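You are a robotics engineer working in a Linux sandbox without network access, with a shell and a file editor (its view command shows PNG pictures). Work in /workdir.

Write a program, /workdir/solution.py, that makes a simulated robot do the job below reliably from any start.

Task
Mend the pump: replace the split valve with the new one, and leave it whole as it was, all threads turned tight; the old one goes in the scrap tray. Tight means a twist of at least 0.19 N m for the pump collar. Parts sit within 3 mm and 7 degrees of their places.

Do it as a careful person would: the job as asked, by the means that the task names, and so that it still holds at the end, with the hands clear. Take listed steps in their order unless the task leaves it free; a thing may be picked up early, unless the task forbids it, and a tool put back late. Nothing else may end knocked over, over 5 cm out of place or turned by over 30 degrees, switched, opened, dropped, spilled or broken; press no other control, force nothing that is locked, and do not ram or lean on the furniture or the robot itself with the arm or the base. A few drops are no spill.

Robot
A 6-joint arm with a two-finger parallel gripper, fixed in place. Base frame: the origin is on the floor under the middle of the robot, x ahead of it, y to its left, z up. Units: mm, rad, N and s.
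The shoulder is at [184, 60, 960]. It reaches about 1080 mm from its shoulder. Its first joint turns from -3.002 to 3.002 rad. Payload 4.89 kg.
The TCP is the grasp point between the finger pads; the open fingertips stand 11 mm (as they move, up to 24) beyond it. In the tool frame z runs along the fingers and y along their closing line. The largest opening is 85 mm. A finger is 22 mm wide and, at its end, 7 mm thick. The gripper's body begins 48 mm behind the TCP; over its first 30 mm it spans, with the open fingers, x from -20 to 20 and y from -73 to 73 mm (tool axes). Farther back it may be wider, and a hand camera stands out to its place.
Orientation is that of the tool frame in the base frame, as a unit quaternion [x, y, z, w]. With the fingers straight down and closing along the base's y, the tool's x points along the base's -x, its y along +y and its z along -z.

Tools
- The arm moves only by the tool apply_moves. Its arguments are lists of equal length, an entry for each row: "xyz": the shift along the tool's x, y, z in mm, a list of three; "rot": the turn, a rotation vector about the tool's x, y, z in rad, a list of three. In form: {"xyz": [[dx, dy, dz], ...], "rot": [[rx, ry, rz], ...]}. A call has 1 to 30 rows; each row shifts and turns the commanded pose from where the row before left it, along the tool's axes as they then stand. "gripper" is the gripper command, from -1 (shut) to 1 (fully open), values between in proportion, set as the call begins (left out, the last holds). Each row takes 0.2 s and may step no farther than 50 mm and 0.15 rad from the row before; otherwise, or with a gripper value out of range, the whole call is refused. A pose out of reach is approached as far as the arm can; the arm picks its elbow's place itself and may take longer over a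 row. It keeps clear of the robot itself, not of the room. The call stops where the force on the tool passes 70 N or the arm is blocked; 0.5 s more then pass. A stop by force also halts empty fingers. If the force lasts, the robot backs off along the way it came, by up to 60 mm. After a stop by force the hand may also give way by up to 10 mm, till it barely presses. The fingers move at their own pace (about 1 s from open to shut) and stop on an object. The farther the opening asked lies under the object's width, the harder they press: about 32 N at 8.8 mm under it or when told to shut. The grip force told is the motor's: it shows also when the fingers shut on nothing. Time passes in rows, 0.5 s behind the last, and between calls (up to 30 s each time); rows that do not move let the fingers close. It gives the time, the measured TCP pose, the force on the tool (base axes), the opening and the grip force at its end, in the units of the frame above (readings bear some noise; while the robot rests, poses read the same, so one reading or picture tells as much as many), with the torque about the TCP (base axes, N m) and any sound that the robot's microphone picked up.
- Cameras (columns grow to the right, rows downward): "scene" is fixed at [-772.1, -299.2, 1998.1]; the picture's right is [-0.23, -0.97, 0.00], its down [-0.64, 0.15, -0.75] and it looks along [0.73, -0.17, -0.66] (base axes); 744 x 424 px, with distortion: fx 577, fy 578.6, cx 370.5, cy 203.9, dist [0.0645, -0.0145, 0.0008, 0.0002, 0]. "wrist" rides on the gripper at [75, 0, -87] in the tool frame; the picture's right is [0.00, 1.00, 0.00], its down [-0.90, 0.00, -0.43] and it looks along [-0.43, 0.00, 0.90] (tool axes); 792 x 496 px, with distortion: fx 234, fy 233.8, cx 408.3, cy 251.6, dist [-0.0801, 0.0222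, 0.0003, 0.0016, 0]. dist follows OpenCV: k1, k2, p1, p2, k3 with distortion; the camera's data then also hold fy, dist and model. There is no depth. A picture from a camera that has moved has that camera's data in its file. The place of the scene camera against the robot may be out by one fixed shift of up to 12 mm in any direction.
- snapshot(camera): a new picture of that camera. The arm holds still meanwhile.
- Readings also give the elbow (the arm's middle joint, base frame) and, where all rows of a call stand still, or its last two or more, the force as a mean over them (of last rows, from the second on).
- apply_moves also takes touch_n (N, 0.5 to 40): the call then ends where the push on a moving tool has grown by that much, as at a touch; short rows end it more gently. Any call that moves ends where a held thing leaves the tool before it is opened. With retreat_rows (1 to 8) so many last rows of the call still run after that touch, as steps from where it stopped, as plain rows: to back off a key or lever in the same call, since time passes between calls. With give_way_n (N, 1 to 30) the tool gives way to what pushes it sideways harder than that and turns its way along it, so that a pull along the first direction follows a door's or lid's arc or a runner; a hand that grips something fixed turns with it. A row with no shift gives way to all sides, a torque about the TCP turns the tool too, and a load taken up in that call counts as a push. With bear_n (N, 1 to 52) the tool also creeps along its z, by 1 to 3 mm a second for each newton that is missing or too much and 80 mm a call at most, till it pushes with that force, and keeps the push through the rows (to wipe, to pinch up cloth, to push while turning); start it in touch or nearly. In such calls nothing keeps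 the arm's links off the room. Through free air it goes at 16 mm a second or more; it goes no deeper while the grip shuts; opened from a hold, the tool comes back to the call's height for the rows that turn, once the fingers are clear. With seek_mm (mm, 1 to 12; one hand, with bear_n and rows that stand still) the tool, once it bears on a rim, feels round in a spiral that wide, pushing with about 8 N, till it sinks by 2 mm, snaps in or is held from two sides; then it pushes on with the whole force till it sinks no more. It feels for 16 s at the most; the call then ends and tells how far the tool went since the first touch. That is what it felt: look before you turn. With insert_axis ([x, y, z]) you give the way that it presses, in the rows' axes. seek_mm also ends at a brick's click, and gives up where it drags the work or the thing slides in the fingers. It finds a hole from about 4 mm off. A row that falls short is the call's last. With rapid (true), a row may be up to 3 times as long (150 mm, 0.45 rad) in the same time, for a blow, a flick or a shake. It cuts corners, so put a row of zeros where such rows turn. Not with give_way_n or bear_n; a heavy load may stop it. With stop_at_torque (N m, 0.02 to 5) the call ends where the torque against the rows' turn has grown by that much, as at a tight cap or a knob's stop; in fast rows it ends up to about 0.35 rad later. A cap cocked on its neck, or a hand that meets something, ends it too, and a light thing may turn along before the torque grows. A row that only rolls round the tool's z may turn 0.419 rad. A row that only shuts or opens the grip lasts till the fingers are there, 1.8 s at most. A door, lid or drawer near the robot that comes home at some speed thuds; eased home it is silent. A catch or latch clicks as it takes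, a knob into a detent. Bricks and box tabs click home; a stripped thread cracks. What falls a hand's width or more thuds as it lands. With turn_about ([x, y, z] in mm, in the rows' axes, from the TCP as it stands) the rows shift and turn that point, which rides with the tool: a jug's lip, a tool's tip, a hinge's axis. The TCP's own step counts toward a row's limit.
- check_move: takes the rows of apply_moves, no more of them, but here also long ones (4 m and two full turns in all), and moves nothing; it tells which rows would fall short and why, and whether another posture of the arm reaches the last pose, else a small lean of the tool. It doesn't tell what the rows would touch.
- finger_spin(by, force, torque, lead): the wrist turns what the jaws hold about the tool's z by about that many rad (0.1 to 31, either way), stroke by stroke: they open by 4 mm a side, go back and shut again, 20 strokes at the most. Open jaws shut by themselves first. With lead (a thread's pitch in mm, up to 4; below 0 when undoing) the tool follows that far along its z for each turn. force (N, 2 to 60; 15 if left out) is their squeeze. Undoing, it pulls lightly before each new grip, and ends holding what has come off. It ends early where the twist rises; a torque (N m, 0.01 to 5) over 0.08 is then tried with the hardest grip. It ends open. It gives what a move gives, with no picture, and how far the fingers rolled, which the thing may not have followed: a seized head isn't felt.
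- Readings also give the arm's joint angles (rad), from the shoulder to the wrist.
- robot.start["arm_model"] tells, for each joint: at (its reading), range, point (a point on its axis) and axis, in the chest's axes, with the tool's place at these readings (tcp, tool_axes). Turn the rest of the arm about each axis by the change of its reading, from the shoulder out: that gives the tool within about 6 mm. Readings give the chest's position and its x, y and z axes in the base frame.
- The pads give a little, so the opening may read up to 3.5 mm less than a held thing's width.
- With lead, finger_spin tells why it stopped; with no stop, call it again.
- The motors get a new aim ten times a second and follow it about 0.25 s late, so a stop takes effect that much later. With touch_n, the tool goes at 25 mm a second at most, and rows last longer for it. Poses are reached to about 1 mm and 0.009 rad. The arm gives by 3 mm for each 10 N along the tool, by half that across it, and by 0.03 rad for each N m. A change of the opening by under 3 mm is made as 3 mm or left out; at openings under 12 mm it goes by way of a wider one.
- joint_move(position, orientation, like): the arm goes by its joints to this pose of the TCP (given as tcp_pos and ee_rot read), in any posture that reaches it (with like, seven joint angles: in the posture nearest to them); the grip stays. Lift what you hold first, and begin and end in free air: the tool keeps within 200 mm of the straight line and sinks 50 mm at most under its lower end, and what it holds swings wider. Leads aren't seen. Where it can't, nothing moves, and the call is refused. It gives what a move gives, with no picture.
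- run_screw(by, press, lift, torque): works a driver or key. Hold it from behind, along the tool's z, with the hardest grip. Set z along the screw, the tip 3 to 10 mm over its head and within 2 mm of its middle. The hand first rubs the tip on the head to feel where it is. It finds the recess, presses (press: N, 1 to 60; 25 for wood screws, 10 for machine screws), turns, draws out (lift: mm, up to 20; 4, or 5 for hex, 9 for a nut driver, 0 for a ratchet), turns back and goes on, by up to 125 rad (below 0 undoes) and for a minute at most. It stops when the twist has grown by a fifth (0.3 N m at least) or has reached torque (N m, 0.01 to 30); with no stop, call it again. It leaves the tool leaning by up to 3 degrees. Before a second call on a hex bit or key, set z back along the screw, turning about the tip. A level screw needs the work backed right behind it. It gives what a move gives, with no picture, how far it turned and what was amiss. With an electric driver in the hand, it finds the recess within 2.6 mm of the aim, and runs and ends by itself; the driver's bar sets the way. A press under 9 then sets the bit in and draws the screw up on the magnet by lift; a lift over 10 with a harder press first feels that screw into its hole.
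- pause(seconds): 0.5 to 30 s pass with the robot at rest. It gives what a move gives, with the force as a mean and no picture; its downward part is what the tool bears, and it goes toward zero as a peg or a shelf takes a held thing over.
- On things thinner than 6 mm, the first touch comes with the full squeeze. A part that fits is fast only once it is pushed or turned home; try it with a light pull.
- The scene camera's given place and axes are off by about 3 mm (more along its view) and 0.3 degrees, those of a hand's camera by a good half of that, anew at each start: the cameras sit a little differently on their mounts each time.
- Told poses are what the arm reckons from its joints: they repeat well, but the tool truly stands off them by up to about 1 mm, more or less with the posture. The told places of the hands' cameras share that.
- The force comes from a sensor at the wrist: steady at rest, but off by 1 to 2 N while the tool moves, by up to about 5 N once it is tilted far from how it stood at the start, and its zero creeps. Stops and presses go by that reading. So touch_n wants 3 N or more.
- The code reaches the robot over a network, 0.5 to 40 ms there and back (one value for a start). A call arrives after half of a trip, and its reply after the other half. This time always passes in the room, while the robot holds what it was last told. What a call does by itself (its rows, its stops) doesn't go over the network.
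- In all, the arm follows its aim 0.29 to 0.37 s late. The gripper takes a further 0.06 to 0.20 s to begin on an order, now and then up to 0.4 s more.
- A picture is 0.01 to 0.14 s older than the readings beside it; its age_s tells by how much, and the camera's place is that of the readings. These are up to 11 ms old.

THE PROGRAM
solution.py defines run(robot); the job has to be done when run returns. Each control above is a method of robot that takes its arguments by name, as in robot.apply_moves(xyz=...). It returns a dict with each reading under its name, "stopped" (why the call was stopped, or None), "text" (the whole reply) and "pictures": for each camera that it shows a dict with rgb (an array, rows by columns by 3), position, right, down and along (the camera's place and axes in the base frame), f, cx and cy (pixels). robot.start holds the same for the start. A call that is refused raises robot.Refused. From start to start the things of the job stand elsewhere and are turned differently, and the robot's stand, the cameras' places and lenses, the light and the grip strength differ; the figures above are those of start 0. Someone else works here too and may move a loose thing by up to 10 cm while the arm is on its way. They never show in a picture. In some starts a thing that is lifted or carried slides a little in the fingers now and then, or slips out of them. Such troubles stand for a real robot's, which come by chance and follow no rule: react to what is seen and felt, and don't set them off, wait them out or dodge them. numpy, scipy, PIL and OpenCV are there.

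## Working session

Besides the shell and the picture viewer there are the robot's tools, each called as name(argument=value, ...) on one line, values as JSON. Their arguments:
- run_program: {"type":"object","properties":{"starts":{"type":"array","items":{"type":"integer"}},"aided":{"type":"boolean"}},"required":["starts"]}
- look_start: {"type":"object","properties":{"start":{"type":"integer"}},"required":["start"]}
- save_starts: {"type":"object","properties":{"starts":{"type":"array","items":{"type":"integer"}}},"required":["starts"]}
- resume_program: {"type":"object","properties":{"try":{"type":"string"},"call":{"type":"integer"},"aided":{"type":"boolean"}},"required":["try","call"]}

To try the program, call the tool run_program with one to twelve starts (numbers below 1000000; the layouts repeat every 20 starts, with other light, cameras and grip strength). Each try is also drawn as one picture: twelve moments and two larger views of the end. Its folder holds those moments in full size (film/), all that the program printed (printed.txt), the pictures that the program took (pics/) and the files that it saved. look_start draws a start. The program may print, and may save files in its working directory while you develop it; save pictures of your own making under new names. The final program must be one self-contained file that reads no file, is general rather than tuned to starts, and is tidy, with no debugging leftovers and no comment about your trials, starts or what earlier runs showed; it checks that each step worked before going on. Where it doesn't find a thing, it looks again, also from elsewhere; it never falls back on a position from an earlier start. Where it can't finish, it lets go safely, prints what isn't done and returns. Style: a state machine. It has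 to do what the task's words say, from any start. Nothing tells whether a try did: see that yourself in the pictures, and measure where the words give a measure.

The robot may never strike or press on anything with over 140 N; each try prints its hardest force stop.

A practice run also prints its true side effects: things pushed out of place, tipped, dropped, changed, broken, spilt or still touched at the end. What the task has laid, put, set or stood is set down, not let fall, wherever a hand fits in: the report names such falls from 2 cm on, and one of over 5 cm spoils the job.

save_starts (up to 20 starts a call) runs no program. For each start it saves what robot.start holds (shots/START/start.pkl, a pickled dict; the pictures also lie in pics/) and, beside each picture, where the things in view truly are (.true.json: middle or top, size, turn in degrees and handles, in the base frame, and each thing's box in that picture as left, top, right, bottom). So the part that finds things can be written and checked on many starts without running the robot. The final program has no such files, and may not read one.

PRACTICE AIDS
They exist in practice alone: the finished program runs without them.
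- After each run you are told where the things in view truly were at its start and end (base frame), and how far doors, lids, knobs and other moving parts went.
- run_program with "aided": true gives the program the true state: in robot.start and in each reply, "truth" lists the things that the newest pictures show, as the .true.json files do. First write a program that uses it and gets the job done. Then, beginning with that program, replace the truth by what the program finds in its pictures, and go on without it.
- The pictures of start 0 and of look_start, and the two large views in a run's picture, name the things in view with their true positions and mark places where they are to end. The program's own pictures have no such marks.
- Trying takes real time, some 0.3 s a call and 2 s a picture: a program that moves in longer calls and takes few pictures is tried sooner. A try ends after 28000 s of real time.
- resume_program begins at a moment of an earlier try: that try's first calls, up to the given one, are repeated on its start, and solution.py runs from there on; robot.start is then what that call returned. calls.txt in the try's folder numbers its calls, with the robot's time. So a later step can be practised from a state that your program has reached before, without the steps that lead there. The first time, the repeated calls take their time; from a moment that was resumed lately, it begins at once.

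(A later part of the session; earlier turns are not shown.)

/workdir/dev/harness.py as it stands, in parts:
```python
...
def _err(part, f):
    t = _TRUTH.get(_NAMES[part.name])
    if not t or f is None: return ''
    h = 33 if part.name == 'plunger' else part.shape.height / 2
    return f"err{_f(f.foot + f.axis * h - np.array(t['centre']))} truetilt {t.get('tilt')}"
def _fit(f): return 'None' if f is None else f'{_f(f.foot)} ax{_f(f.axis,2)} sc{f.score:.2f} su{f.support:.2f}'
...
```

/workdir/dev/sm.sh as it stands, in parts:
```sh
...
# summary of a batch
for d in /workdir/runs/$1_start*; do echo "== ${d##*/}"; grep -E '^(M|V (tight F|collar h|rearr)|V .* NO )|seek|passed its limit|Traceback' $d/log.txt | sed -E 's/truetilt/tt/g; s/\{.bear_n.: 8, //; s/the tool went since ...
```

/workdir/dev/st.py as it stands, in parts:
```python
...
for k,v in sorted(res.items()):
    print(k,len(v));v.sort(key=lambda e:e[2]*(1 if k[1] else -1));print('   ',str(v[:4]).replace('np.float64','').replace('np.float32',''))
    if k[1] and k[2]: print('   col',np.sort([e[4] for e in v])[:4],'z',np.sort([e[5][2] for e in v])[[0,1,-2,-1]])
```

```bash
cd /workdir; f(){ sed -n "/$2/,\$p" runs/019_start$1/log.txt | grep -E "$3" | sed -E 's/truetilt/tt/g; s/Grasp.*tilt=/tilt=/; s/np.float64//; s/the commanded.*//' | cut -c1-150 | head -$4; echo; }; f 18 'DROP new' '^[VM]' 22; f 6 'DROP split' '^[VM]' 16; f 1 'DROP plunger' '^[VM]|gripper.: -1' 16;  f 14 'DROP plunger' '^[VM]|stopped' 10; f 3 'DROP collar' '^[VM]' 8; f 9 'DROP split' '^[VM]' 8
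```

```text
M DROP new valve (520.4 -562.1 895.6)
M VALVE_IN @94 the new valve slipped out of the fingers
V search @98 new valve OK (418.5 -465.3 750.5) ax(1.00 -0.01 0.00) sc1.97 su1.00 col0.88 err(-0.5 0.5 0.5) tt 90 0.7s
V search @101 new valve OK (419.6 -466.0 750.5) ax(1.00 -0.00 0.00) sc2.01 su1.00 col0.86 err(0.6 -0.1 0.5) tt 90 0.6s
V rearrange (tilt=0.35, bite=(3.9687379322415413)), 'lying') 1.8s
V confirm @104 new valve OK (419.5 -467.5 750.5) ax(1.00 -0.00 0.00) sc2.03 su1.00 col0.93 err(0.5 -1.6 0.5) tt 90 0.1s
V confirm @107 new valve OK (419.4 -467.4 750.5) ax(1.00 -0.00 0.00) sc1.78 su0.99 col0.95 err(0.4 -1.4 0.5) tt 90 0.1s
V grip @113 new valve was (-13.1 -0.0 15.7) d (0.0 0.0 0.0) dtilt (0.0) prior err(0.4 0.1 0.4) tt 90 now err(0.4 0.1 0.4) tt 90
V confirm @117 new valve OK (136.2 -593.8 750.5) ax(0.00 1.00 -0.00) sc1.86 su1.00 col0.92 err(0.2 -0.8 0.4) tt 90 0.1s
V confirm @120 new valve OK (136.0 -592.5 750.5) ax(0.00 1.00 -0.00) sc1.93 su1.00 col0.85 err(0.1 0.5 0.4) tt 90 0.1s
V rearrange (tilt=0.35, bite=(4.020323151738654)), 'lying') 1.4s
V confirm @123 new valve OK (136.2 -593.8 750.5) ax(0.00 1.00 -0.00) sc1.86 su1.00 col0.94 err(0.3 -0.8 0.4) tt 90 0.1s
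V confirm @126 new valve OK (136.6 -593.9 750.5) ax(-0.00 1.00 -0.00) sc1.76 su1.00 col0.96 err(0.5 -0.9 0.4) tt 90 0.2s
V grip @131 new valve was (-12.3 -0.0 15.6) d (0.0 0.0 0.0) dtilt (0.0) prior err(-0.2 -0.9 0.4) tt 90 now err(-0.2 -0.9 0.4) tt 90
V confirm @135 new valve OK (135.7 -592.7 750.5) ax(-0.00 1.00 0.00) sc1.85 su1.00 col0.92 err(-0.3 -0.7 0.5) tt 90 0.1s
V confirm @138 new valve OK (135.8 -591.4 750.5) ax(-0.01 1.00 0.00) sc1.95 su1.00 col0.84 err(-0.3 0.6 0.5) tt 90 0.1s
V rearrange (tilt=0.35, bite=(3.9861044112936046)), 'lying') 1.4s
V confirm @141 new valve OK (135.7 -592.5 750.5) ax(-0.00 1.00 0.00) sc1.87 su1.00 col0.93 err(-0.3 -0.5 0.5) tt 90 0.1s
V confirm @144 new valve OK (136.0 -592.7 750.5) ax(0.00 1.00 0.00) sc1.81 su1.00 col0.95 err(0.0 -0.7 0.5) tt 90 0.1s
V grip @149 new valve was (-13.1 -0.0 16.4) d (0.0 0.0 0.0) dtilt (0.0) prior err(-0.1 -1.2 1.2) tt 90 now err(-0.1 -1.2 1.2) tt 90
V confirm @153 new valve OK (136.3 -593.7 750.5) ax(-0.00 1.00 0.00) sc1.86 su1.00 col0.93 err(0.2 -0.7 0.5) tt 90 0.1s
V confirm @156 new valve OK (136.4 -592.2 750.5) ax(-0.01 1.00 0.00) sc1.95 su1.00 col0.85 err(0.2 0.8 0.5) tt 90 0.1s

M DROP split valve (649.8 65.0 910.0)
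M SCRAP_VALVE @165 the split valve slipped out of the fingers
V tray (649.4 31.2 739.9) [650.0, 30.0, 744.0]
V confirm @169 split valve NO (654.8 61.9 869.4) ax(-0.00 -0.00 1.00) sc0.14 su0.08 col0.00 err(-21.2 -254.2 136.4) tt 90 0.1s
V search @169 split valve NO None col0.00  0.0s
V search @171 split valve NO None col0.00  0.0s
V search @174 split valve OK (662.1 328.6 749.9) ax(0.75 -0.66 0.00) sc2.21 su0.96 col0.51 err(-1.2 1.2 -0.1) tt 90 0.6s
V search @177 split valve OK (661.7 327.0 749.9) ax(0.80 -0.60 0.00) sc2.18 su0.93 col0.59 err(-0.7 0.8 -0.1) tt 90 0.6s
V rearrange (tilt=0.5, bite=(2.5368770666524227)), 'lying') 1.7s
V confirm @181 split valve OK (662.5 326.2 749.9) ax(0.82 -0.58 0.00) sc1.78 su0.90 col0.54 err(0.4 0.4 -0.1) tt 90 0.2s
V confirm @184 split valve OK (662.4 327.7 749.9) ax(0.78 -0.63 0.00) sc1.63 su0.87 col0.55 err(-0.3 1.0 -0.1) tt 90 0.1s
V grip @191 split valve was (11.4 -0.0 28.4) d (0.0 0.0 0.0) dtilt (0.0) prior err(-0.4 -0.2 0.0) tt 90 now err(-0.4 -0.2 0.0) tt 90
V confirm @195 split valve OK (448.8 631.1 750.0) ax(0.70 0.71 -0.00) sc2.21 su0.98 col0.70 err(-0.3 0.2 -0.1) tt 90 0.1s
V confirm @198 split valve OK (449.0 631.0 750.0) ax(0.68 0.73 -0.00) sc2.19 su0.91 col0.63 err(-0.4 0.5 -0.1) tt 90 0.1s
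V rearrange (tilt=0.1, bite=(6.467533321711373)), 'lying') 1.4s
V confirm @201 split valve OK (449.3 631.3 750.0) ax(0.70 0.72 -0.00) sc2.07 su0.87 col0.83 err(0.1 0.5 -0.1) tt 90 0.1s

M DROP plunger (439.5 -570.4 1001.6)
 268 t641 apply 1 {'gripper': -1.0} (439.6 -570.4 1001.5) j0.02 F(0 -0 0) Tz0.00 op0.0 27.4
M PLUNGER_IN @269 the plunger slipped out of the fingers
V search @272 plunger OK (368.1 -555.4 750.4) ax(-0.99 -0.09 0.13) sc1.72 su0.87 col0.33 err(-1.4 0.6 -0.3) tt 82 1.8s
V search @275 plunger OK (369.8 -555.6 750.4) ax(-0.99 -0.09 0.13) sc1.59 su0.85 col0.29 err(0.2 0.5 -0.3) tt 82 1.6s
V rearrange (tilt=0.0, bite=12), 'lying') 2.2s
V confirm @278 plunger OK (369.8 -557.0 750.4) ax(-0.99 -0.08 0.13) sc1.80 su0.86 col0.29 err(0.2 -0.6 -0.3) tt 82 0.3s
V confirm @281 plunger OK (368.7 -556.8 750.4) ax(-0.99 -0.08 0.13) sc1.77 su0.80 col0.26 err(-0.9 -0.5 -0.3) tt 82 0.3s
 283 t666 apply 1 {'gripper': -1.0} (333.8 -559.4 767.3) j1.73 F(1 0 1) Tz0.01 op28.3 34.0
V grip @287 plunger was (35.0 0.0 16.8) d (2.6 0.0 -0.1) dtilt (-0.1) prior err(1.9 -3.5 1.2) tt 83 now err(1.3 -1.1 0.6) tt 83
V confirm @292 plunger OK (347.8 -495.7 750.5) ax(0.26 -0.96 0.13) sc1.73 su0.86 col0.34 err(0.4 -0.3 -0.3) tt 82 0.3s
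V confirm @295 plunger OK (347.7 -495.2 750.5) ax(0.26 -0.96 0.13) sc1.66 su0.84 col0.30 err(0.2 0.2 -0.3) tt 82 0.2s
V rearrange (tilt=0.96, bite=(6.7157602208604805)), 'upright') 1.7s
V confirm @298 plunger OK (348.8 -497.5 750.5) ax(0.26 -0.96 0.13) sc1.64 su0.85 col0.28 err(1.3 -2.1 -0.3) tt 82 0.2s
V confirm @301 plunger OK (348.5 -497.3 750.5) ax(0.25 -0.96 0.13) sc1.58 su0.92 col0.22 err(0.9 -1.9 -0.3) tt 82 0.3s
 303 t698 apply 1 {'gripper': -1.0} (361.0 -544.9 764.0) j0.02 F(-1 0 -1) Tz0.00 op39.5 30.2

M DROP plunger (662.2 438.2 997.9)
M PLUNGER_OUT @27 the plunger slipped out of the fingers
V search @30 plunger OK (684.1 460.5 746.2) ax(0.81 0.57 0.13) sc1.62 su0.86 col0.32 err(-0.1 0.3 -4.5) tt 82 1.7s
V search @33 plunger OK (683.6 460.6 746.2) ax(0.81 0.57 0.13) sc1.41 su0.81 col0.31 err(-0.6 0.3 -4.5) tt 82 1.6s
V rearrange (tilt=0.0, bite=12), 'lying') 1.4s
 36 t67 apply 9 {'touch_n': 6} (712.5 479.9 839.1) j-0.14 F(-0 -0 1) Tz0.00 op53.6 0.1 stopped in row 7: touch
M PLUNGER_OUT @36 something is in the hand's way
V confirm @41 plunger OK (683.6 459.9 746.2) ax(0.81 0.57 0.13) sc1.42 su0.78 col0.31 err(-0.6 -0.3 -4.5) tt 82 0.2s
V rearrange (tilt=-0.65, bite=(7.690534565367357)), 'lying') 1.5s
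 44 t85 apply 9 {'touch_n': 6} (704.5 473.9 840.1) j-0.14 F(0 1 -0) Tz-0.06 op53.6 0.1 stopped in row 7: touch

M DROP collar (689.5 -341.1 947.2)
M COLLAR_OFF @100 the collar slipped out of the fingers
V search @104 collar NO (678.9 -334.5 850.7) ax(-0.63 -0.78 0.00) sc0.82 su0.66 col0.40 err(-363.1 -151.9 84.7) tt 90 2.8s
V search @107 collar NO (722.3 -33.8 765.7) ax(-0.71 0.71 0.00) sc1.10 su0.41 col0.00 err(-320.4 162.9 -0.3) tt 90 1.9s
V search @109 collar NO (638.4 -695.1 769.7) ax(-0.99 0.11 0.00) sc1.10 su0.80 col0.20 err(-407.1 -504.0 3.7) tt 90 3.2s
V search @111 collar OK (1038.4 -181.6 765.7) ax(-0.48 -0.88 0.00) sc2.09 su0.88 col0.82 err(-2.2 0.1 -0.3) tt 90 2.1s
V search @114 collar OK (1038.5 -180.5 765.7) ax(-0.47 -0.88 0.00) sc2.19 su0.97 col0.75 err(-2.0 1.1 -0.3) tt 90 1.3s
V confirm @117 collar OK (1037.7 -182.1 765.7) ax(-0.46 -0.89 0.00) sc1.94 su0.93 col0.72 err(-2.6 -0.5 -0.3) tt 90 0.1s

M DROP split valve (463.1 -539.7 910.4)
M SCRAP_VALVE @138 the split valve slipped out of the fingers
V tray (305.6 -492.2 740.1) [306.0, -493.0, 744.0]
V confirm @142 split valve NO (462.8 -539.1 871.1) ax(-0.00 0.00 1.00) sc0.00 su0.00 col0.00 err(-43.2 5.9 34.1) tt 0 0.0s
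V search @142 split valve NO None col0.00  0.0s
V search @144 split valve NO None col0.00  0.1s
V search @147 split valve NO (773.2 -295.0 750.1) ax(0.17 -0.99 0.00) sc1.21 su0.50 col0.35  0.6s
V search @149 split valve NO (935.0 -306.7 750.1) ax(-1.00 -0.02 0.00) sc1.43 su0.74 col0.27 err(412.0 238.0 -103.9) tt 0 1.0s
```

```bash
cd /workdir/dev; ls; wc -l p*.py; cat build.sh; cat p4_hand.py
```

```text
base.py
build.sh
drops.py
e1.py
e2.py
e3.py
e4.py
e5.py
e6.py
e7.py
e8.py
e9.py
ed.py
geo.py
gt.py
harness.py
maps.py
mem.py
mont.py
p1_vision.py
p2_arm.py
p3_bench.py
p4_hand.py
p5_job.py
prog.py
rec.py
side.py
sm.sh
st.py
stats.py
t1.py
vt.py
   366 p1_vision.py
   203 p2_arm.py
   324 p3_bench.py
   347 p4_hand.py
   311 p5_job.py
  1551 prog.py
  3102 total
#!/bin/bash
cd /workdir/dev
cat p1_vision.py p2_arm.py p3_bench.py p4_hand.py p5_job.py > prog.py
cat prog.py "$@" > ../solution.py
python3 -m py_compile ../solution.py && wc -l prog.py
python3 -m pyflakes prog.py 2>/dev/null


# ---------------------------------------------------------------- handling parts

YAWS = np.linspace(0, 2 * np.pi, 24, endpoint=False)
PLAIN_TILTS = (0.0, -0.1, -0.2, 0.1, 0.2)
FAR_TILTS = (-0.35, -0.5, -0.65, 0.35, 0.5)
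TURNING_TILTS = (-0.61, 0.61, -0.78, 0.78, -0.96, 0.96)
MAX_TILT = 1.1
CRAMPED = 12.0  # the cost of a grasp for which the part is better moved first
HOVER = 25.0    # mm between the fingertips and a part, or a part and its place
HEADROOM = 18.0  # mm over whatever the hand or its load passes
CLEAR = 250.0   # the TCP over the table, with the fingertips above the whole pump

Grasp = collections.namedtuple("Grasp", "across tilt bite")


def deepest_bite(height, tilt):
    """How far tilted fingertips may go past a point at this height over a floor."""
    return (height - 2.5 - 11 * abs(np.sin(tilt))) / np.cos(tilt)


def grasp_pose(part, grasp):
    """The hand's pose for a grasp, its closing line level and square to the part's axis."""
    foot, axis = part.pose.foot, part.pose.axis
    height, width = part.grips[attitude(axis)]
    across = grasp.across
    if attitude(axis) == LYING:
        across = unit(np.cross(UP, axis) * (np.cross(UP, axis) @ across))
    rot = frame(-UP, np.cross(across, -UP)) @ turn(grasp.tilt * TOOL_Y)
    return Pose(foot + height * axis + (grasp.bite - fingertip(width)) * rot[:, 2], rot)


def placing_pose(in_hand, foot, axis, across):
    """The hand's pose that brings a held part to this foot and axis."""
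    rot = frame(axis, across) @ frame(in_hand.axis, TOOL_Y).T
    return Pose(foot - rot @ in_hand.foot, rot)


class Planner:
    """Chooses grasps and placings for one part among the things on the table."""

    MARGINS = ((4, 40.0), (12, 1.5), (28, 0.5))    # mm of room, and the cost of lacking it

    def __init__(self, bench, part):
        self.bench, self.part = bench, part
        relief = bench.relief(but=part)
        self.reliefs = [bench.widened(relief, margin) for margin, _ in self.MARGINS]

    def cost(self, pose, in_pump=False):
        """How awkward a pose of the hand is: leaning, cramped, or with its view blocked."""
        tilt = np.arccos(np.clip(-pose.rot[2, 2], -1, 1))
        if tilt > MAX_TILT or not reachable(pose):
            return np.inf
        cost = tilt + 0.2 * abs(roll_of(pose))
        if in_pump:
            return cost
        points = hand_points(pose, self.part.opening)
        if self.bench.pump[2] > points[:, 2].min():
            return np.inf
        sight_line = np.linspace(pose.tcp + 12 * pose.rot[:, 2], pose.tcp + pose.rot @ CAMERA, 12)
        cost += 4 * (self.bench.depth(self.reliefs[1], sight_line) > 0)
        depths = [self.bench.depth(relief, points) for relief in self.reliefs]
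        return cost + sum(weight * np.clip(depth / 20, 0, 1 + depth / 200)
                          for depth, (_, weight) in zip(depths, self.MARGINS) if depth > 0)

    def grasps(self, tilts, turning=False):
        """The possible grasps at these tilts, as (cost, grasp), the cheapest first."""
        part, axis = self.part, self.part.pose.axis
        way = attitude(axis)
        height = part.grips[way][0]
        over_floor = part.shape.rest(STILL, axis)[2] + height * axis[2]
        lines = [level(yaw) for yaw in YAWS] if way != LYING else \
            [sign * unit(np.cross(UP, axis)) for sign in (1, -1)]
        options = []
        for across, tilt in itertools.product(lines, tilts):
            bite = min(part.bite if way == UPRIGHT else 12, deepest_bite(over_floor, tilt))
            if turning and way == LYING:
                bite = min(bite, deepest_bite(height, np.pi / 2 - abs(tilt)))
            grasp = Grasp(across, tilt, bite)
            pose = grasp_pose(part, grasp)
            like_failed = sum(np.trace(rot.T @ pose.rot) > 2.6 for rot in part.failed)
            if bite > 0:
                options.append((self.cost(pose, part.seated) + 2 * like_failed, grasp))
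        return sorted((o for o in options if np.isfinite(o[0])), key=lambda o: o[0])

    def righting(self, foot, axis):
        """The cost of the slanting grasp that would stand the part up from lying here."""
        along = -unit(axis + UP)
        pose = Pose(foot + self.part.grips[LYING][0] * axis - 16 * along, frame(along, UP))
        return min(self.cost(pose), 20)

    def placing(self, in_hand, point, way, in_pump=False):
        """The cheapest (cost, axis, closing line) to rest the held part on a point."""
        options = []
        for across in map(level, YAWS):
            for axis in self.part.resting_axes(way, across):
                foot = self.part.shape.rest(point, axis)
                cost = self.cost(placing_pose(in_hand, foot, axis, across), in_pump)
                if way == LYING and np.isfinite(cost):
                    cost += self.righting(foot, axis)
                options.append((cost, axis, across))
        return min(options, key=lambda option: option[0])

    def parking(self, in_hand, way):
        """The cheapest (cost, spot) at which to rest the held part on the table."""
        spots = itertools.islice(self.bench.free_spots(self.part), 4)
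        return min(((self.placing(in_hand, spot, way)[0] + 0.6 * rank, spot)
                    for rank, spot in enumerate(spots)),
                   key=lambda option: option[0], default=(np.inf, None))

    def rearrangement(self):
        """The (grasp, attitude) of a move that leaves the part better placed for a plain grasp."""
        way = attitude(self.part.pose.axis)
        moves = [(PLAIN_TILTS + FAR_TILTS, way, 6.0)]
        if way != UPRIGHT:
            moves.append((TURNING_TILTS, UPRIGHT if way == LYING else LYING, 0.0))
        options = []
        for tilts, then, penalty in moves:
            for cost, grasp in self.grasps(tilts, turning=then != way)[:12 if way == LYING else 4]:
                in_hand = in_frame(grasp_pose(self.part, grasp), self.part.pose)
                options.append((cost + penalty + self.parking(in_hand, then)[0], grasp, then))
        cost, grasp, then = min(options, key=lambda o: o[0], default=(np.inf, None, None))
        if not np.isfinite(cost):
            raise Mishap(f"the {self.part.name} is out of reach")
        return grasp, then


class Handler:
    """Looks for parts, picks them up, carries them and sets them down."""

    def __init__(self, robot):
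        self.arm = Arm(robot)
        self.bench = None
        self.camera_shift = STILL

    def look(self):
        return View(self.arm.snapshot("wrist"), shift=self.camera_shift)

    def look_from(self, point, height, roll=0.0):
        goal = viewpoint(at_height(point, self.bench.pump[2] + height), roll)
        self.travel(viewpoint(at_height(point, self.clear_height(goal, goal)), roll))
        return self.look()

    def look_around(self, point):
        """Views from over a point, and then from all round it."""
        yield self.look_from(point, 170)
        outwards = bearing(point - BASE)
        for distance, angle in itertools.product((130, 300), (np.pi, 1.6, -1.6, 0.0)):
            place = point + distance * level(outwards + angle)
            if self.bench.under(self.bench.distance(self.bench.top), place) > 40:
                yield self.look_from(place, 260)

    def clear_height(self, start, goal):
        """The height at which the hand and its load pass over everything between two poses."""
        relief, held = self.bench.widened(self.bench.relief(), 16), self.arm.held
        z = max(start.tcp[2], goal.tcp[2])
        for _ in range(3):
            points = []
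            for pose in sweep(start, goal, z, 12):
                points.append(hand_points(pose, self.arm.opening))
                points += held.solids(held.held_at(pose)) if held else []
            lack = self.bench.depth(relief, np.vstack(points)) + HEADROOM
            if lack < 2:
                break
            z += lack
        return z

    def travel(self, goal):
        """Goes over everything to a pose, feeling its way down where things are near."""
        above = raised(goal, self.clear_height(goal, goal) - goal.tcp[2])
        self.arm.cross(above, self.clear_height(self.arm.aim, above))
        if above.tcp[2] > goal.tcp[2] and self.arm.feel(goal, step=5, force=6):
            raise Mishap("something is in the hand's way")

    def locate(self, part):
        """Finds the part at its last place, or else farther afield and then again close up."""
        bench, decoys = self.bench, []
        near = part.middle if part.pose else bench.pump
        for number, view in enumerate(self.look_around(near)):
            found = part.known and bench.confirm(view, part, 8)
            if not found:
                part.where = Where.MISSING
                found = self.follow_up(part, bench.search(view, part, near, 500 if number else 180), decoys)
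            if found:
                part.pose = found
                part.where = Where.SEATED if span(part.middle, bench.pump) < 6 else Where.LOOSE
                return
        raise Mishap(f"the {part.name} is not in sight")

    def follow_up(self, part, guesses, decoys):
        """Looks closely at each guess until one is the part; the others are noted as decoys."""
        for guess in guesses:
            place = guess.middle(part.shape)
            if all(span(place, decoy) > 30 for decoy in decoys):
                found = next(self.bench.search(self.look_from(place, 140, 0.6), part, place, 24), None)
                if found:
                    return found
                decoys.append(place)
        return None

    def recheck(self, part, reach):
        """Looks again at a part that is about to be gripped or has just been let go."""
        found = self.bench.confirm(self.look(), part, reach)
        if not found:
            part.where = Where.MISSING
            raise Mishap(f"the {part.name} is not where it was")
        part.pose = found

    def over(self, part, pose):
        """The pose raised till the open fingertips hover over the part."""
        top = max(solid[:, 2].max() for solid in part.solids())
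        return raised(pose, top + HOVER - hand_points(pose, part.opening)[:, 2].min())

    def pick(self, part, grasp):
        arm = self.arm
        arm.open_to(part.opening)
        part.failed.append(grasp_pose(part, grasp).rot)
        self.travel(self.over(part, grasp_pose(part, grasp)))
        if not part.seated:
            self.recheck(part, 6)
            arm.adjust(self.over(part, grasp_pose(part, grasp)))
        if arm.feel(grasp_pose(part, grasp), step=5, force=6):
            part.where = Where.MISSING
            raise Mishap(f"something is in the way of the {part.name}")
        if not part.seated:
            self.recheck(part, 4)
            arm.adjust(grasp_pose(part, grasp))
        arm.shut()
        self.take_hold(part)
        part.failed.clear()

    def take_hold(self, part):
        """Checks that the shut fingers have the part, and lifts it clear of its place."""
        arm, where = self.arm, part.where
        part.width = part.grips[attitude(part.pose.axis)][1]
        if not arm.holds(part.width):
            part.where = Where.MISSING
            raise Mishap(f"the fingers missed the {part.name}")
        lift = self.bench.pump[2] + part.entry - part.pose.foot[2] if part.seated else 0.0
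        arm.held, part.where, part.in_hand = part, Where.HELD, in_frame(arm.pose, part.pose)
        start = arm.aim
        if arm.feel(raised(start, lift + 12), step=5, force=20):
            arm.feel(start, force=10)
            arm.open_to(part.opening)
            part.where = where
            raise Mishap(f"the {part.name} is stuck")

    def fetch(self, part):
        """Ends with the part upright in the hand, gripped from above."""
        for _ in range(5):
            if not part.seated:
                self.locate(part)
            planner = Planner(self.bench, part)
            plain = planner.grasps(PLAIN_TILTS) if attitude(part.pose.axis) == UPRIGHT else []
            if plain and (part.seated or plain[0][0] < CRAMPED):
                self.pick(part, plain[0][1])
                return
            grasp, then = planner.rearrangement()
            self.pick(part, grasp)
            self.park(part, then)
        raise Mishap(f"the {part.name} cannot be gripped from above")

    def has_slid(self, part, view):
        """Whether the part has slid in the fingers; if so, measures how it sits now."""
        hand, shape = self.arm.pose, part.shape
        expected = part.held_at(hand)

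        def slide(feet, axes):
            shifts = feet - expected.foot
            ends = np.stack([shifts, shifts + (axes - expected.axis) * shape.height])
            return np.linalg.norm(ends, axis=-1).max(axis=0)

        x, y, z = hand.rot.T
        freedoms = np.array([np.r_[x, STILL], np.r_[z, STILL], np.r_[STILL, y * 1.2 / shape.height]])
        found = fit(view, shape, expected, freedoms, 15, usable=np.ones(view.size, bool),
                    cost=lambda feet, axes: 0.06 * np.log1p(slide(feet, axes) ** 2))
        if found.support < 0.5 or slide(found.foot, found.axis) < 2.5:
            return False
        part.in_hand = in_frame(hand, found)
        return True

    def bring(self, part, point, way, hover, in_pump=False):
        """Carries the part to hover over a point; returns the pose that rests it there."""
        cost, axis, across = Planner(self.bench, part).placing(part.in_hand, point, way, in_pump)
        if not np.isfinite(cost):
            raise Mishap(f"the {part.name} cannot be brought to its place")
        foot = part.shape.rest(point, axis)
        self.travel(raised(placing_pose(part.in_hand, foot, axis, across), hover))
        view = self.look()
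        if self.has_slid(part, view) and in_pump:
            raise Mishap(f"the {part.name} has slid in the fingers")
        pose = placing_pose(part.in_hand, foot, axis, across)
        self.arm.adjust(raised(pose, hover))
        return pose, view

    def set_down(self, part, pose):
        """Lowers the part from over a pose until it touches, and lets go of it there."""
        arm = self.arm
        if not arm.feel(raised(pose, -15)) or arm.pose.tcp[2] > pose.tcp[2] + 17:
            raise Mishap(f"the {part.name} did not come to rest where it should")
        self.let_go(part, raised(arm.pose, pose.tcp[2] - arm.pose.tcp[2]))

    def let_go(self, part, pose):
        part.pose, part.where = part.held_at(pose), Where.LOOSE
        self.arm.open_to(part.opening)
        self.arm.follow([self.over(part, self.arm.aim)], 15)

    def park(self, part, way=UPRIGHT):
        """Sets the held part down on a free spot of the table."""
        _, spot = Planner(self.bench, part).parking(part.in_hand, way)
        if spot is None:
            raise Mishap(f"there is no room for the {part.name}")
        pose, _ = self.bring(part, spot, way, HOVER)
        self.set_down(part, pose)
        self.recheck(part, 8)

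    def insert(self, part, height):
        """Lowers the held part into the pump until its foot is at this height over the table."""
        arm = self.arm
        pose, _ = self.bring(part, self.bench.pump + height * UP, UPRIGHT,
                             part.entry - height + 12, in_pump=True)
        for coaxing in (None, {}, {"seek_mm": 3}, {"seek_mm": 5}):
            if coaxing is not None:
                arm.press(8, **coaxing)
                pose = Pose(at_height(arm.pose.tcp, pose.tcp[2]), pose.rot)
            arm.feel(raised(pose, -12), step=3)
            if arm.pose.tcp[2] < pose.tcp[2] + 4:
                return pose
        raise Mishap(f"the {part.name} does not go home")

    def rise(self, height):
        """Feels its way up until the TCP is at least this high over the table."""
        aim, z = self.arm.aim, self.bench.pump[2] + height
        if aim.tcp[2] < z:
            self.arm.feel(drawn_in(at_height(aim.tcp, z), aim.rot[:, 2], roll_of(aim)), step=5, force=15)

    def clear_hand(self):
        """Sets down whatever is held, opens the fingers and rises clear."""
        arm = self.arm
        if arm.held:
            self.rise(CLEAR)
            self.park(arm.held, attitude(arm.held.held_at(arm.pose).axis))
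        if arm.squeeze > 2:
            arm.open_to(arm.opening + 13)
        if self.bench:
            self.rise(CLEAR)
```

```bash
cd /workdir/dev; cat p5_job.py
```

```text
# ---------------------------------------------------------------- the job

class State(enum.Enum):
    FIND_PUMP = "find the pump"
    MEASURE_PUMP = "measure the pump"
    SURVEY = "find the scrap tray and the new valve"
    PLUNGER_OUT = "take the plunger out"
    COLLAR_OFF = "unscrew the collar"
    BARREL_OFF = "lift the barrel off"
    SCRAP_VALVE = "put the split valve in the scrap tray"
    VALVE_IN = "fit the new valve"
    BARREL_ON = "put the barrel back"
    COLLAR_ON = "put the collar back"
    TIGHTEN = "tighten the collar"
    PLUNGER_IN = "put the plunger back"
    CHECK = "check the finished work"
    DONE = "done"


MAX_MISHAPS = 7             # in any one state
PITCH = 2.0
LOOSE_COLLAR = 94.5         # its foot over the table while it rests on the thread
PALM_ON_BARREL = 113.0      # the TCP over the table when the palm meets the barrel's top
OVER_BARREL = 200.0         # the same with the fingertips well above the barrel
COLLAR_GRIP = 28.0          # the TCP over the foot of the gripped collar
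COLLAR_WIDTH = 2 * COLLAR.radius
SPIN_TORQUE, PROOF_TORQUE = 0.36, 0.3    # N m


def weighting(axis, along, across):
    """The least-squares weight of a point with these errors along an axis and across it."""
    return np.eye(3) / across + np.outer(axis, axis) * (1 / along - 1 / across)


class Job(Handler):
    """The state machine. Each state's method does its step, checks it and names the next."""

    def __init__(self, robot):
        super().__init__(robot)
        self.parts = pump_parts()
        self.plunger, self.collar, self.barrel, self.old_valve, self.new_valve = self.parts
        self.views = []
        self.sightings = []
        self.felt_height = None

    def run(self):
        state, mishaps = State.FIND_PUMP, collections.Counter()
        troubled = False
        while state is not State.DONE and mishaps[state] <= MAX_MISHAPS:
            try:
                if troubled:
                    self.clear_hand()
                troubled = False
                state = getattr(self, state.name.lower())()
            except (Mishap, self.arm.robot.Refused) as mishap:
                print(f"Trying to {state.value}: {mishap}.")
                mishaps[state] += 1
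                troubled = True
        if state is State.DONE:
            print("The pump is mended and the split valve is in the scrap tray.")
        else:
            self.give_up(state)

    def give_up(self, state):
        try:
            self.clear_hand()
        except (Mishap, self.arm.robot.Refused) as mishap:
            print(f"While letting go: {mishap}.")
        steps = list(State)
        print("Not done:", "; ".join(step.value for step in steps[steps.index(state):-1]) + ".")

    def find_pump(self):
        scene = View(self.arm.snapshot("scene"), "scene")
        table = max(scene.blobs(scene.table), key=cv2.contourArea, default=None)
        aim = self.arm.pose.tcp if table is None else scene.on_plane(centroid(table), WORKTOP)[0]
        for radius, swing in itertools.product((560, 680), (0.0, 0.4, -0.4, 0.8, -0.8)):
            place = BASE + radius * level(bearing(aim - BASE) + swing)
            self.arm.cross(viewpoint(at_height(place, WORKTOP + 380), lean=0.2))
            self.views.append(self.look())
            found = sight_pump(self.views[-1])
            if found and found.support > 0.7 and found.score > 1.3:
                self.bench = Bench(found.foot, self.parts)
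                return State.MEASURE_PUMP
        raise Mishap("the pump is not in sight")

    def measure_pump(self):
        """Views the pump from over its knob at several rolls, which also places the camera."""
        for clearance, roll in ((75, 0.0), (42, 2.1), (42, -2.1), (42, 0.0)):
            self.arm.cross(viewpoint(self.bench.pump + (PUMP.height + clearance) * UP, roll))
            view = View(self.arm.snapshot("wrist"))
            found = fit_pump(view, self.bench.pump - view.rot @ self.camera_shift, 8)
            self.views.append(view)
            if found.support > 0.65:
                self.sightings.append((view, fit(view, KNOB, found, SLIDE, 0).foot))
                self.place_pump()
        if len(self.sightings) < 3:
            raise Mishap("the pump cannot be made out")
        self.bench.spout = self.bench.sight_spout([view for view, _ in self.sightings])
        for part in (self.plunger, self.collar, self.barrel, self.old_valve):
            self.mark_seated(part, part.seat)
        return State.SURVEY

    def place_pump(self):
        """Solves for the pump's foot and the camera's shift on its mount, by least squares."""
        along = self.sightings[0][0].axes[2] @ self.sightings[0][0].rot
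        rows, values = [np.hstack([np.zeros((3, 3)), weighting(along, 4.0, 1.5)])], [STILL]
        for view, foot in self.sightings:
            weight = weighting(unit(foot + PUMP.height * UP - view.eye), 1.5, 0.3)
            rows.append(weight @ np.hstack([np.eye(3), -view.rot]))
            values.append(weight @ foot)
        if self.felt_height:
            rows.append([np.r_[UP, STILL] / 0.1])
            values.append([self.felt_height / 0.1])
        solution = np.linalg.lstsq(np.vstack(rows), np.concatenate(values), rcond=None)[0]
        moved = solution[:3] - self.bench.pump
        self.bench.pump, self.camera_shift = solution[:3], solution[3:]
        for part in self.bench.loose():
            part.pose.foot = part.pose.foot + (moved if part.seated else moved * UP)

    def mark_seated(self, part, height):
        part.pose, part.where = Fit(self.bench.pump + height * UP, UP), Where.SEATED

    def survey(self):
        bench, valve = self.bench, self.new_valve
        for view in self.views:
            bench.carve(view)
        for view in itertools.chain(self.views[::-1], self.look_round_pump()):
            bench.carve(view)
            bench.tray = bench.tray or bench.sight_tray(view)
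            found = not valve.known and next(bench.scan(view, valve, *bench.floors(view)[0]), None)
            if found and found.support > 0.85:
                valve.pose, valve.where = found, Where.LOOSE
            if bench.tray and valve.known:
                for earlier in self.views:
                    bench.carve(earlier)
                self.views.clear()
                return State.PLUNGER_OUT
        raise Mishap("the scrap tray or the new valve is not in sight")

    def look_round_pump(self):
        """Views from beside the pump and from before it."""
        front = self.bench.spout + np.pi
        for distance, angle in itertools.product((200, 340), (1.2, -1.2, 0.0)):
            self.arm.cross(viewpoint(self.bench.pump + distance * level(front + angle) + 320 * UP))
            self.views.append(self.look())
            yield self.views[-1]

    def plunger_out(self):
        self.fetch(self.plunger)
        self.park(self.plunger)
        return State.COLLAR_OFF

    def collar_off(self):
        if not self.collar.seated:
            self.locate(self.collar)
        if self.collar.seated:
            self.unscrew()
        else:
            self.fetch(self.collar)
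        self.park(self.collar)
        return State.BARREL_OFF

    def reach_collar(self):
        """Lowers the open fingers round the collar, feeling the pump's height with the palm."""
        arm, pump = self.arm, self.bench.pump
        arm.open_to(self.collar.opening)
        self.travel(viewpoint(pump + OVER_BARREL * UP))
        if arm.feel(viewpoint(pump + (PALM_ON_BARREL + 14) * UP), step=5, force=6):
            raise Mishap("something is in the way of the collar")
        if not arm.feel(viewpoint(pump + (PALM_ON_BARREL - 12) * UP), step=2):
            raise Mishap("the barrel is not under the palm")
        self.felt_height = arm.pose.tcp[2] - PALM_ON_BARREL
        self.place_pump()
        arm.move(viewpoint(self.collar.pose.foot + COLLAR_GRIP * UP))

    def unscrew(self):
        """Ends with the collar in the hand, clear of the barrel."""
        arm = self.arm
        self.reach_collar()
        for _ in range(4):
            arm.spin(by=-12, lead=-PITCH)
            if arm.holds(COLLAR_WIDTH):
                break
        else:
            arm.move(viewpoint(self.bench.pump + (LOOSE_COLLAR + COLLAR_GRIP) * UP, roll_of(arm.aim)))
            arm.shut()
        self.mark_seated(self.collar, arm.pose.tcp[2] - COLLAR_GRIP - self.bench.pump[2])
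        self.take_hold(self.collar)

    def barrel_off(self):
        self.fetch(self.barrel)
        self.park(self.barrel)
        return State.SCRAP_VALVE

    def find_tray(self):
        for view in self.look_around(self.bench.tray.middle):
            tray = self.bench.sight_tray(view)
            if tray:
                self.bench.tray = tray
                return view
        raise Mishap("the scrap tray is not in sight")

    def valve_is_scrapped(self):
        """Whether the split valve shows inside the tray."""
        view, valve = self.find_tray(), self.old_valve
        found = (self.bench.confirm(view, valve, 8)
                 or next(self.bench.search(view, valve, self.bench.tray.middle, 80), None))
        if found:
            valve.pose = found
        valve.where = Where.LOOSE if found else Where.MISSING
        return valve.known and self.bench.under(self.bench.footprint(self.bench.tray.corners), valve.middle)

    def scrap_valve(self):
        valve = self.old_valve
        if valve.seated or not self.valve_is_scrapped():
            self.fetch(valve)
            self.find_tray()
            floor = at_height(self.bench.tray.middle, self.bench.pump[2] + TRAY_FLOOR)
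            pose, view = self.bring(valve, floor, UPRIGHT, 12)
            around = view.project(floor + 24 * np.array([level(yaw) for yaw in YAWS]))
            if view.sample(is_red(view), around).sum() < 0.8 * view.sample(view.clear, around).sum():
                raise Mishap("the scrap tray is not where it was")
            self.set_down(valve, pose)
            if not self.valve_is_scrapped():
                raise Mishap("the split valve is not in the scrap tray")
        return State.VALVE_IN

    def install(self, part):
        """Fetches a part, seats it in the pump, and looks whether it has stayed there."""
        self.fetch(part)
        self.let_go(part, self.insert(part, part.seat))
        self.mark_seated(part, part.seat)
        self.recheck(part, 2)

    def valve_in(self):
        self.install(self.new_valve)
        return State.BARREL_ON

    def barrel_on(self):
        self.install(self.barrel)
        return State.COLLAR_ON

    def collar_on(self):
        self.fetch(self.collar)
        self.insert(self.collar, LOOSE_COLLAR)
        self.arm.press(5)
        self.arm.held = None
        self.mark_seated(self.collar, LOOSE_COLLAR)
        return State.TIGHTEN

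    def tighten(self):
        arm, collar = self.arm, self.collar
        if not collar.seated:
            return State.COLLAR_ON
        if not arm.holds(COLLAR_WIDTH):
            self.reach_collar()
        for _ in range(5):
            arm.spin(by=24, lead=PITCH, torque=SPIN_TORQUE)
            if "twist" in str(arm.stopped) and self.collar_is_tight():
                break
        else:
            raise Mishap("the collar does not come tight")
        self.mark_seated(collar, self.feel_collar())
        if collar.pose.foot[2] > self.bench.pump[2] + collar.seat + 2.5:
            self.unscrew()
            raise Mishap("the collar came tight before it was home")
        arm.move(viewpoint(self.bench.pump + OVER_BARREL * UP))
        return State.PLUNGER_IN

    def collar_is_tight(self):
        """Grips the collar anew and tries whether it withstands the proof torque."""
        arm = self.arm
        lowest = self.bench.pump + (self.collar.seat + COLLAR_GRIP) * UP
        grip = at_height(lowest, max(lowest[2], arm.pose.tcp[2]))
        arm.open_to(self.collar.opening)
        arm.cross(viewpoint(grip))
        arm.shut()
        turning = [viewpoint(grip, roll) for roll in np.linspace(0.02, 0.5, 25)]
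        tight = arm.follow(turning, 5, stop_at_torque=PROOF_TORQUE) and "torque grew" in arm.stopped
        arm.open_to(self.collar.opening)
        return tight

    def feel_collar(self):
        """The height of the collar's foot over the table, felt with the fingertips on its top."""
        arm, opening = self.arm, 38.0
        home = self.bench.pump + (self.collar.seat + COLLAR.height + fingertip(opening)) * UP
        arm.move(viewpoint(home + 16 * UP))
        arm.open_to(opening)
        if not arm.feel(viewpoint(home - 8 * UP), step=2):
            self.collar.where = Where.MISSING
            raise Mishap("the collar is not on the pump")
        return self.collar.seat + arm.pose.tcp[2] - home[2]

    def plunger_in(self):
        self.install(self.plunger)
        return State.CHECK

    def check(self):
        if not self.valve_is_scrapped():
            return State.SCRAP_VALVE
        view = self.look_from(self.bench.pump, PUMP.height + 75)
        found = fit_pump(view, self.bench.pump, 4)
        if found.support < 0.65 or np.linalg.norm(found.foot - self.bench.pump) > 8:
            raise Mishap("the pump does not look whole")
        return State.DONE


def run(robot):
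    Job(robot).run()
```

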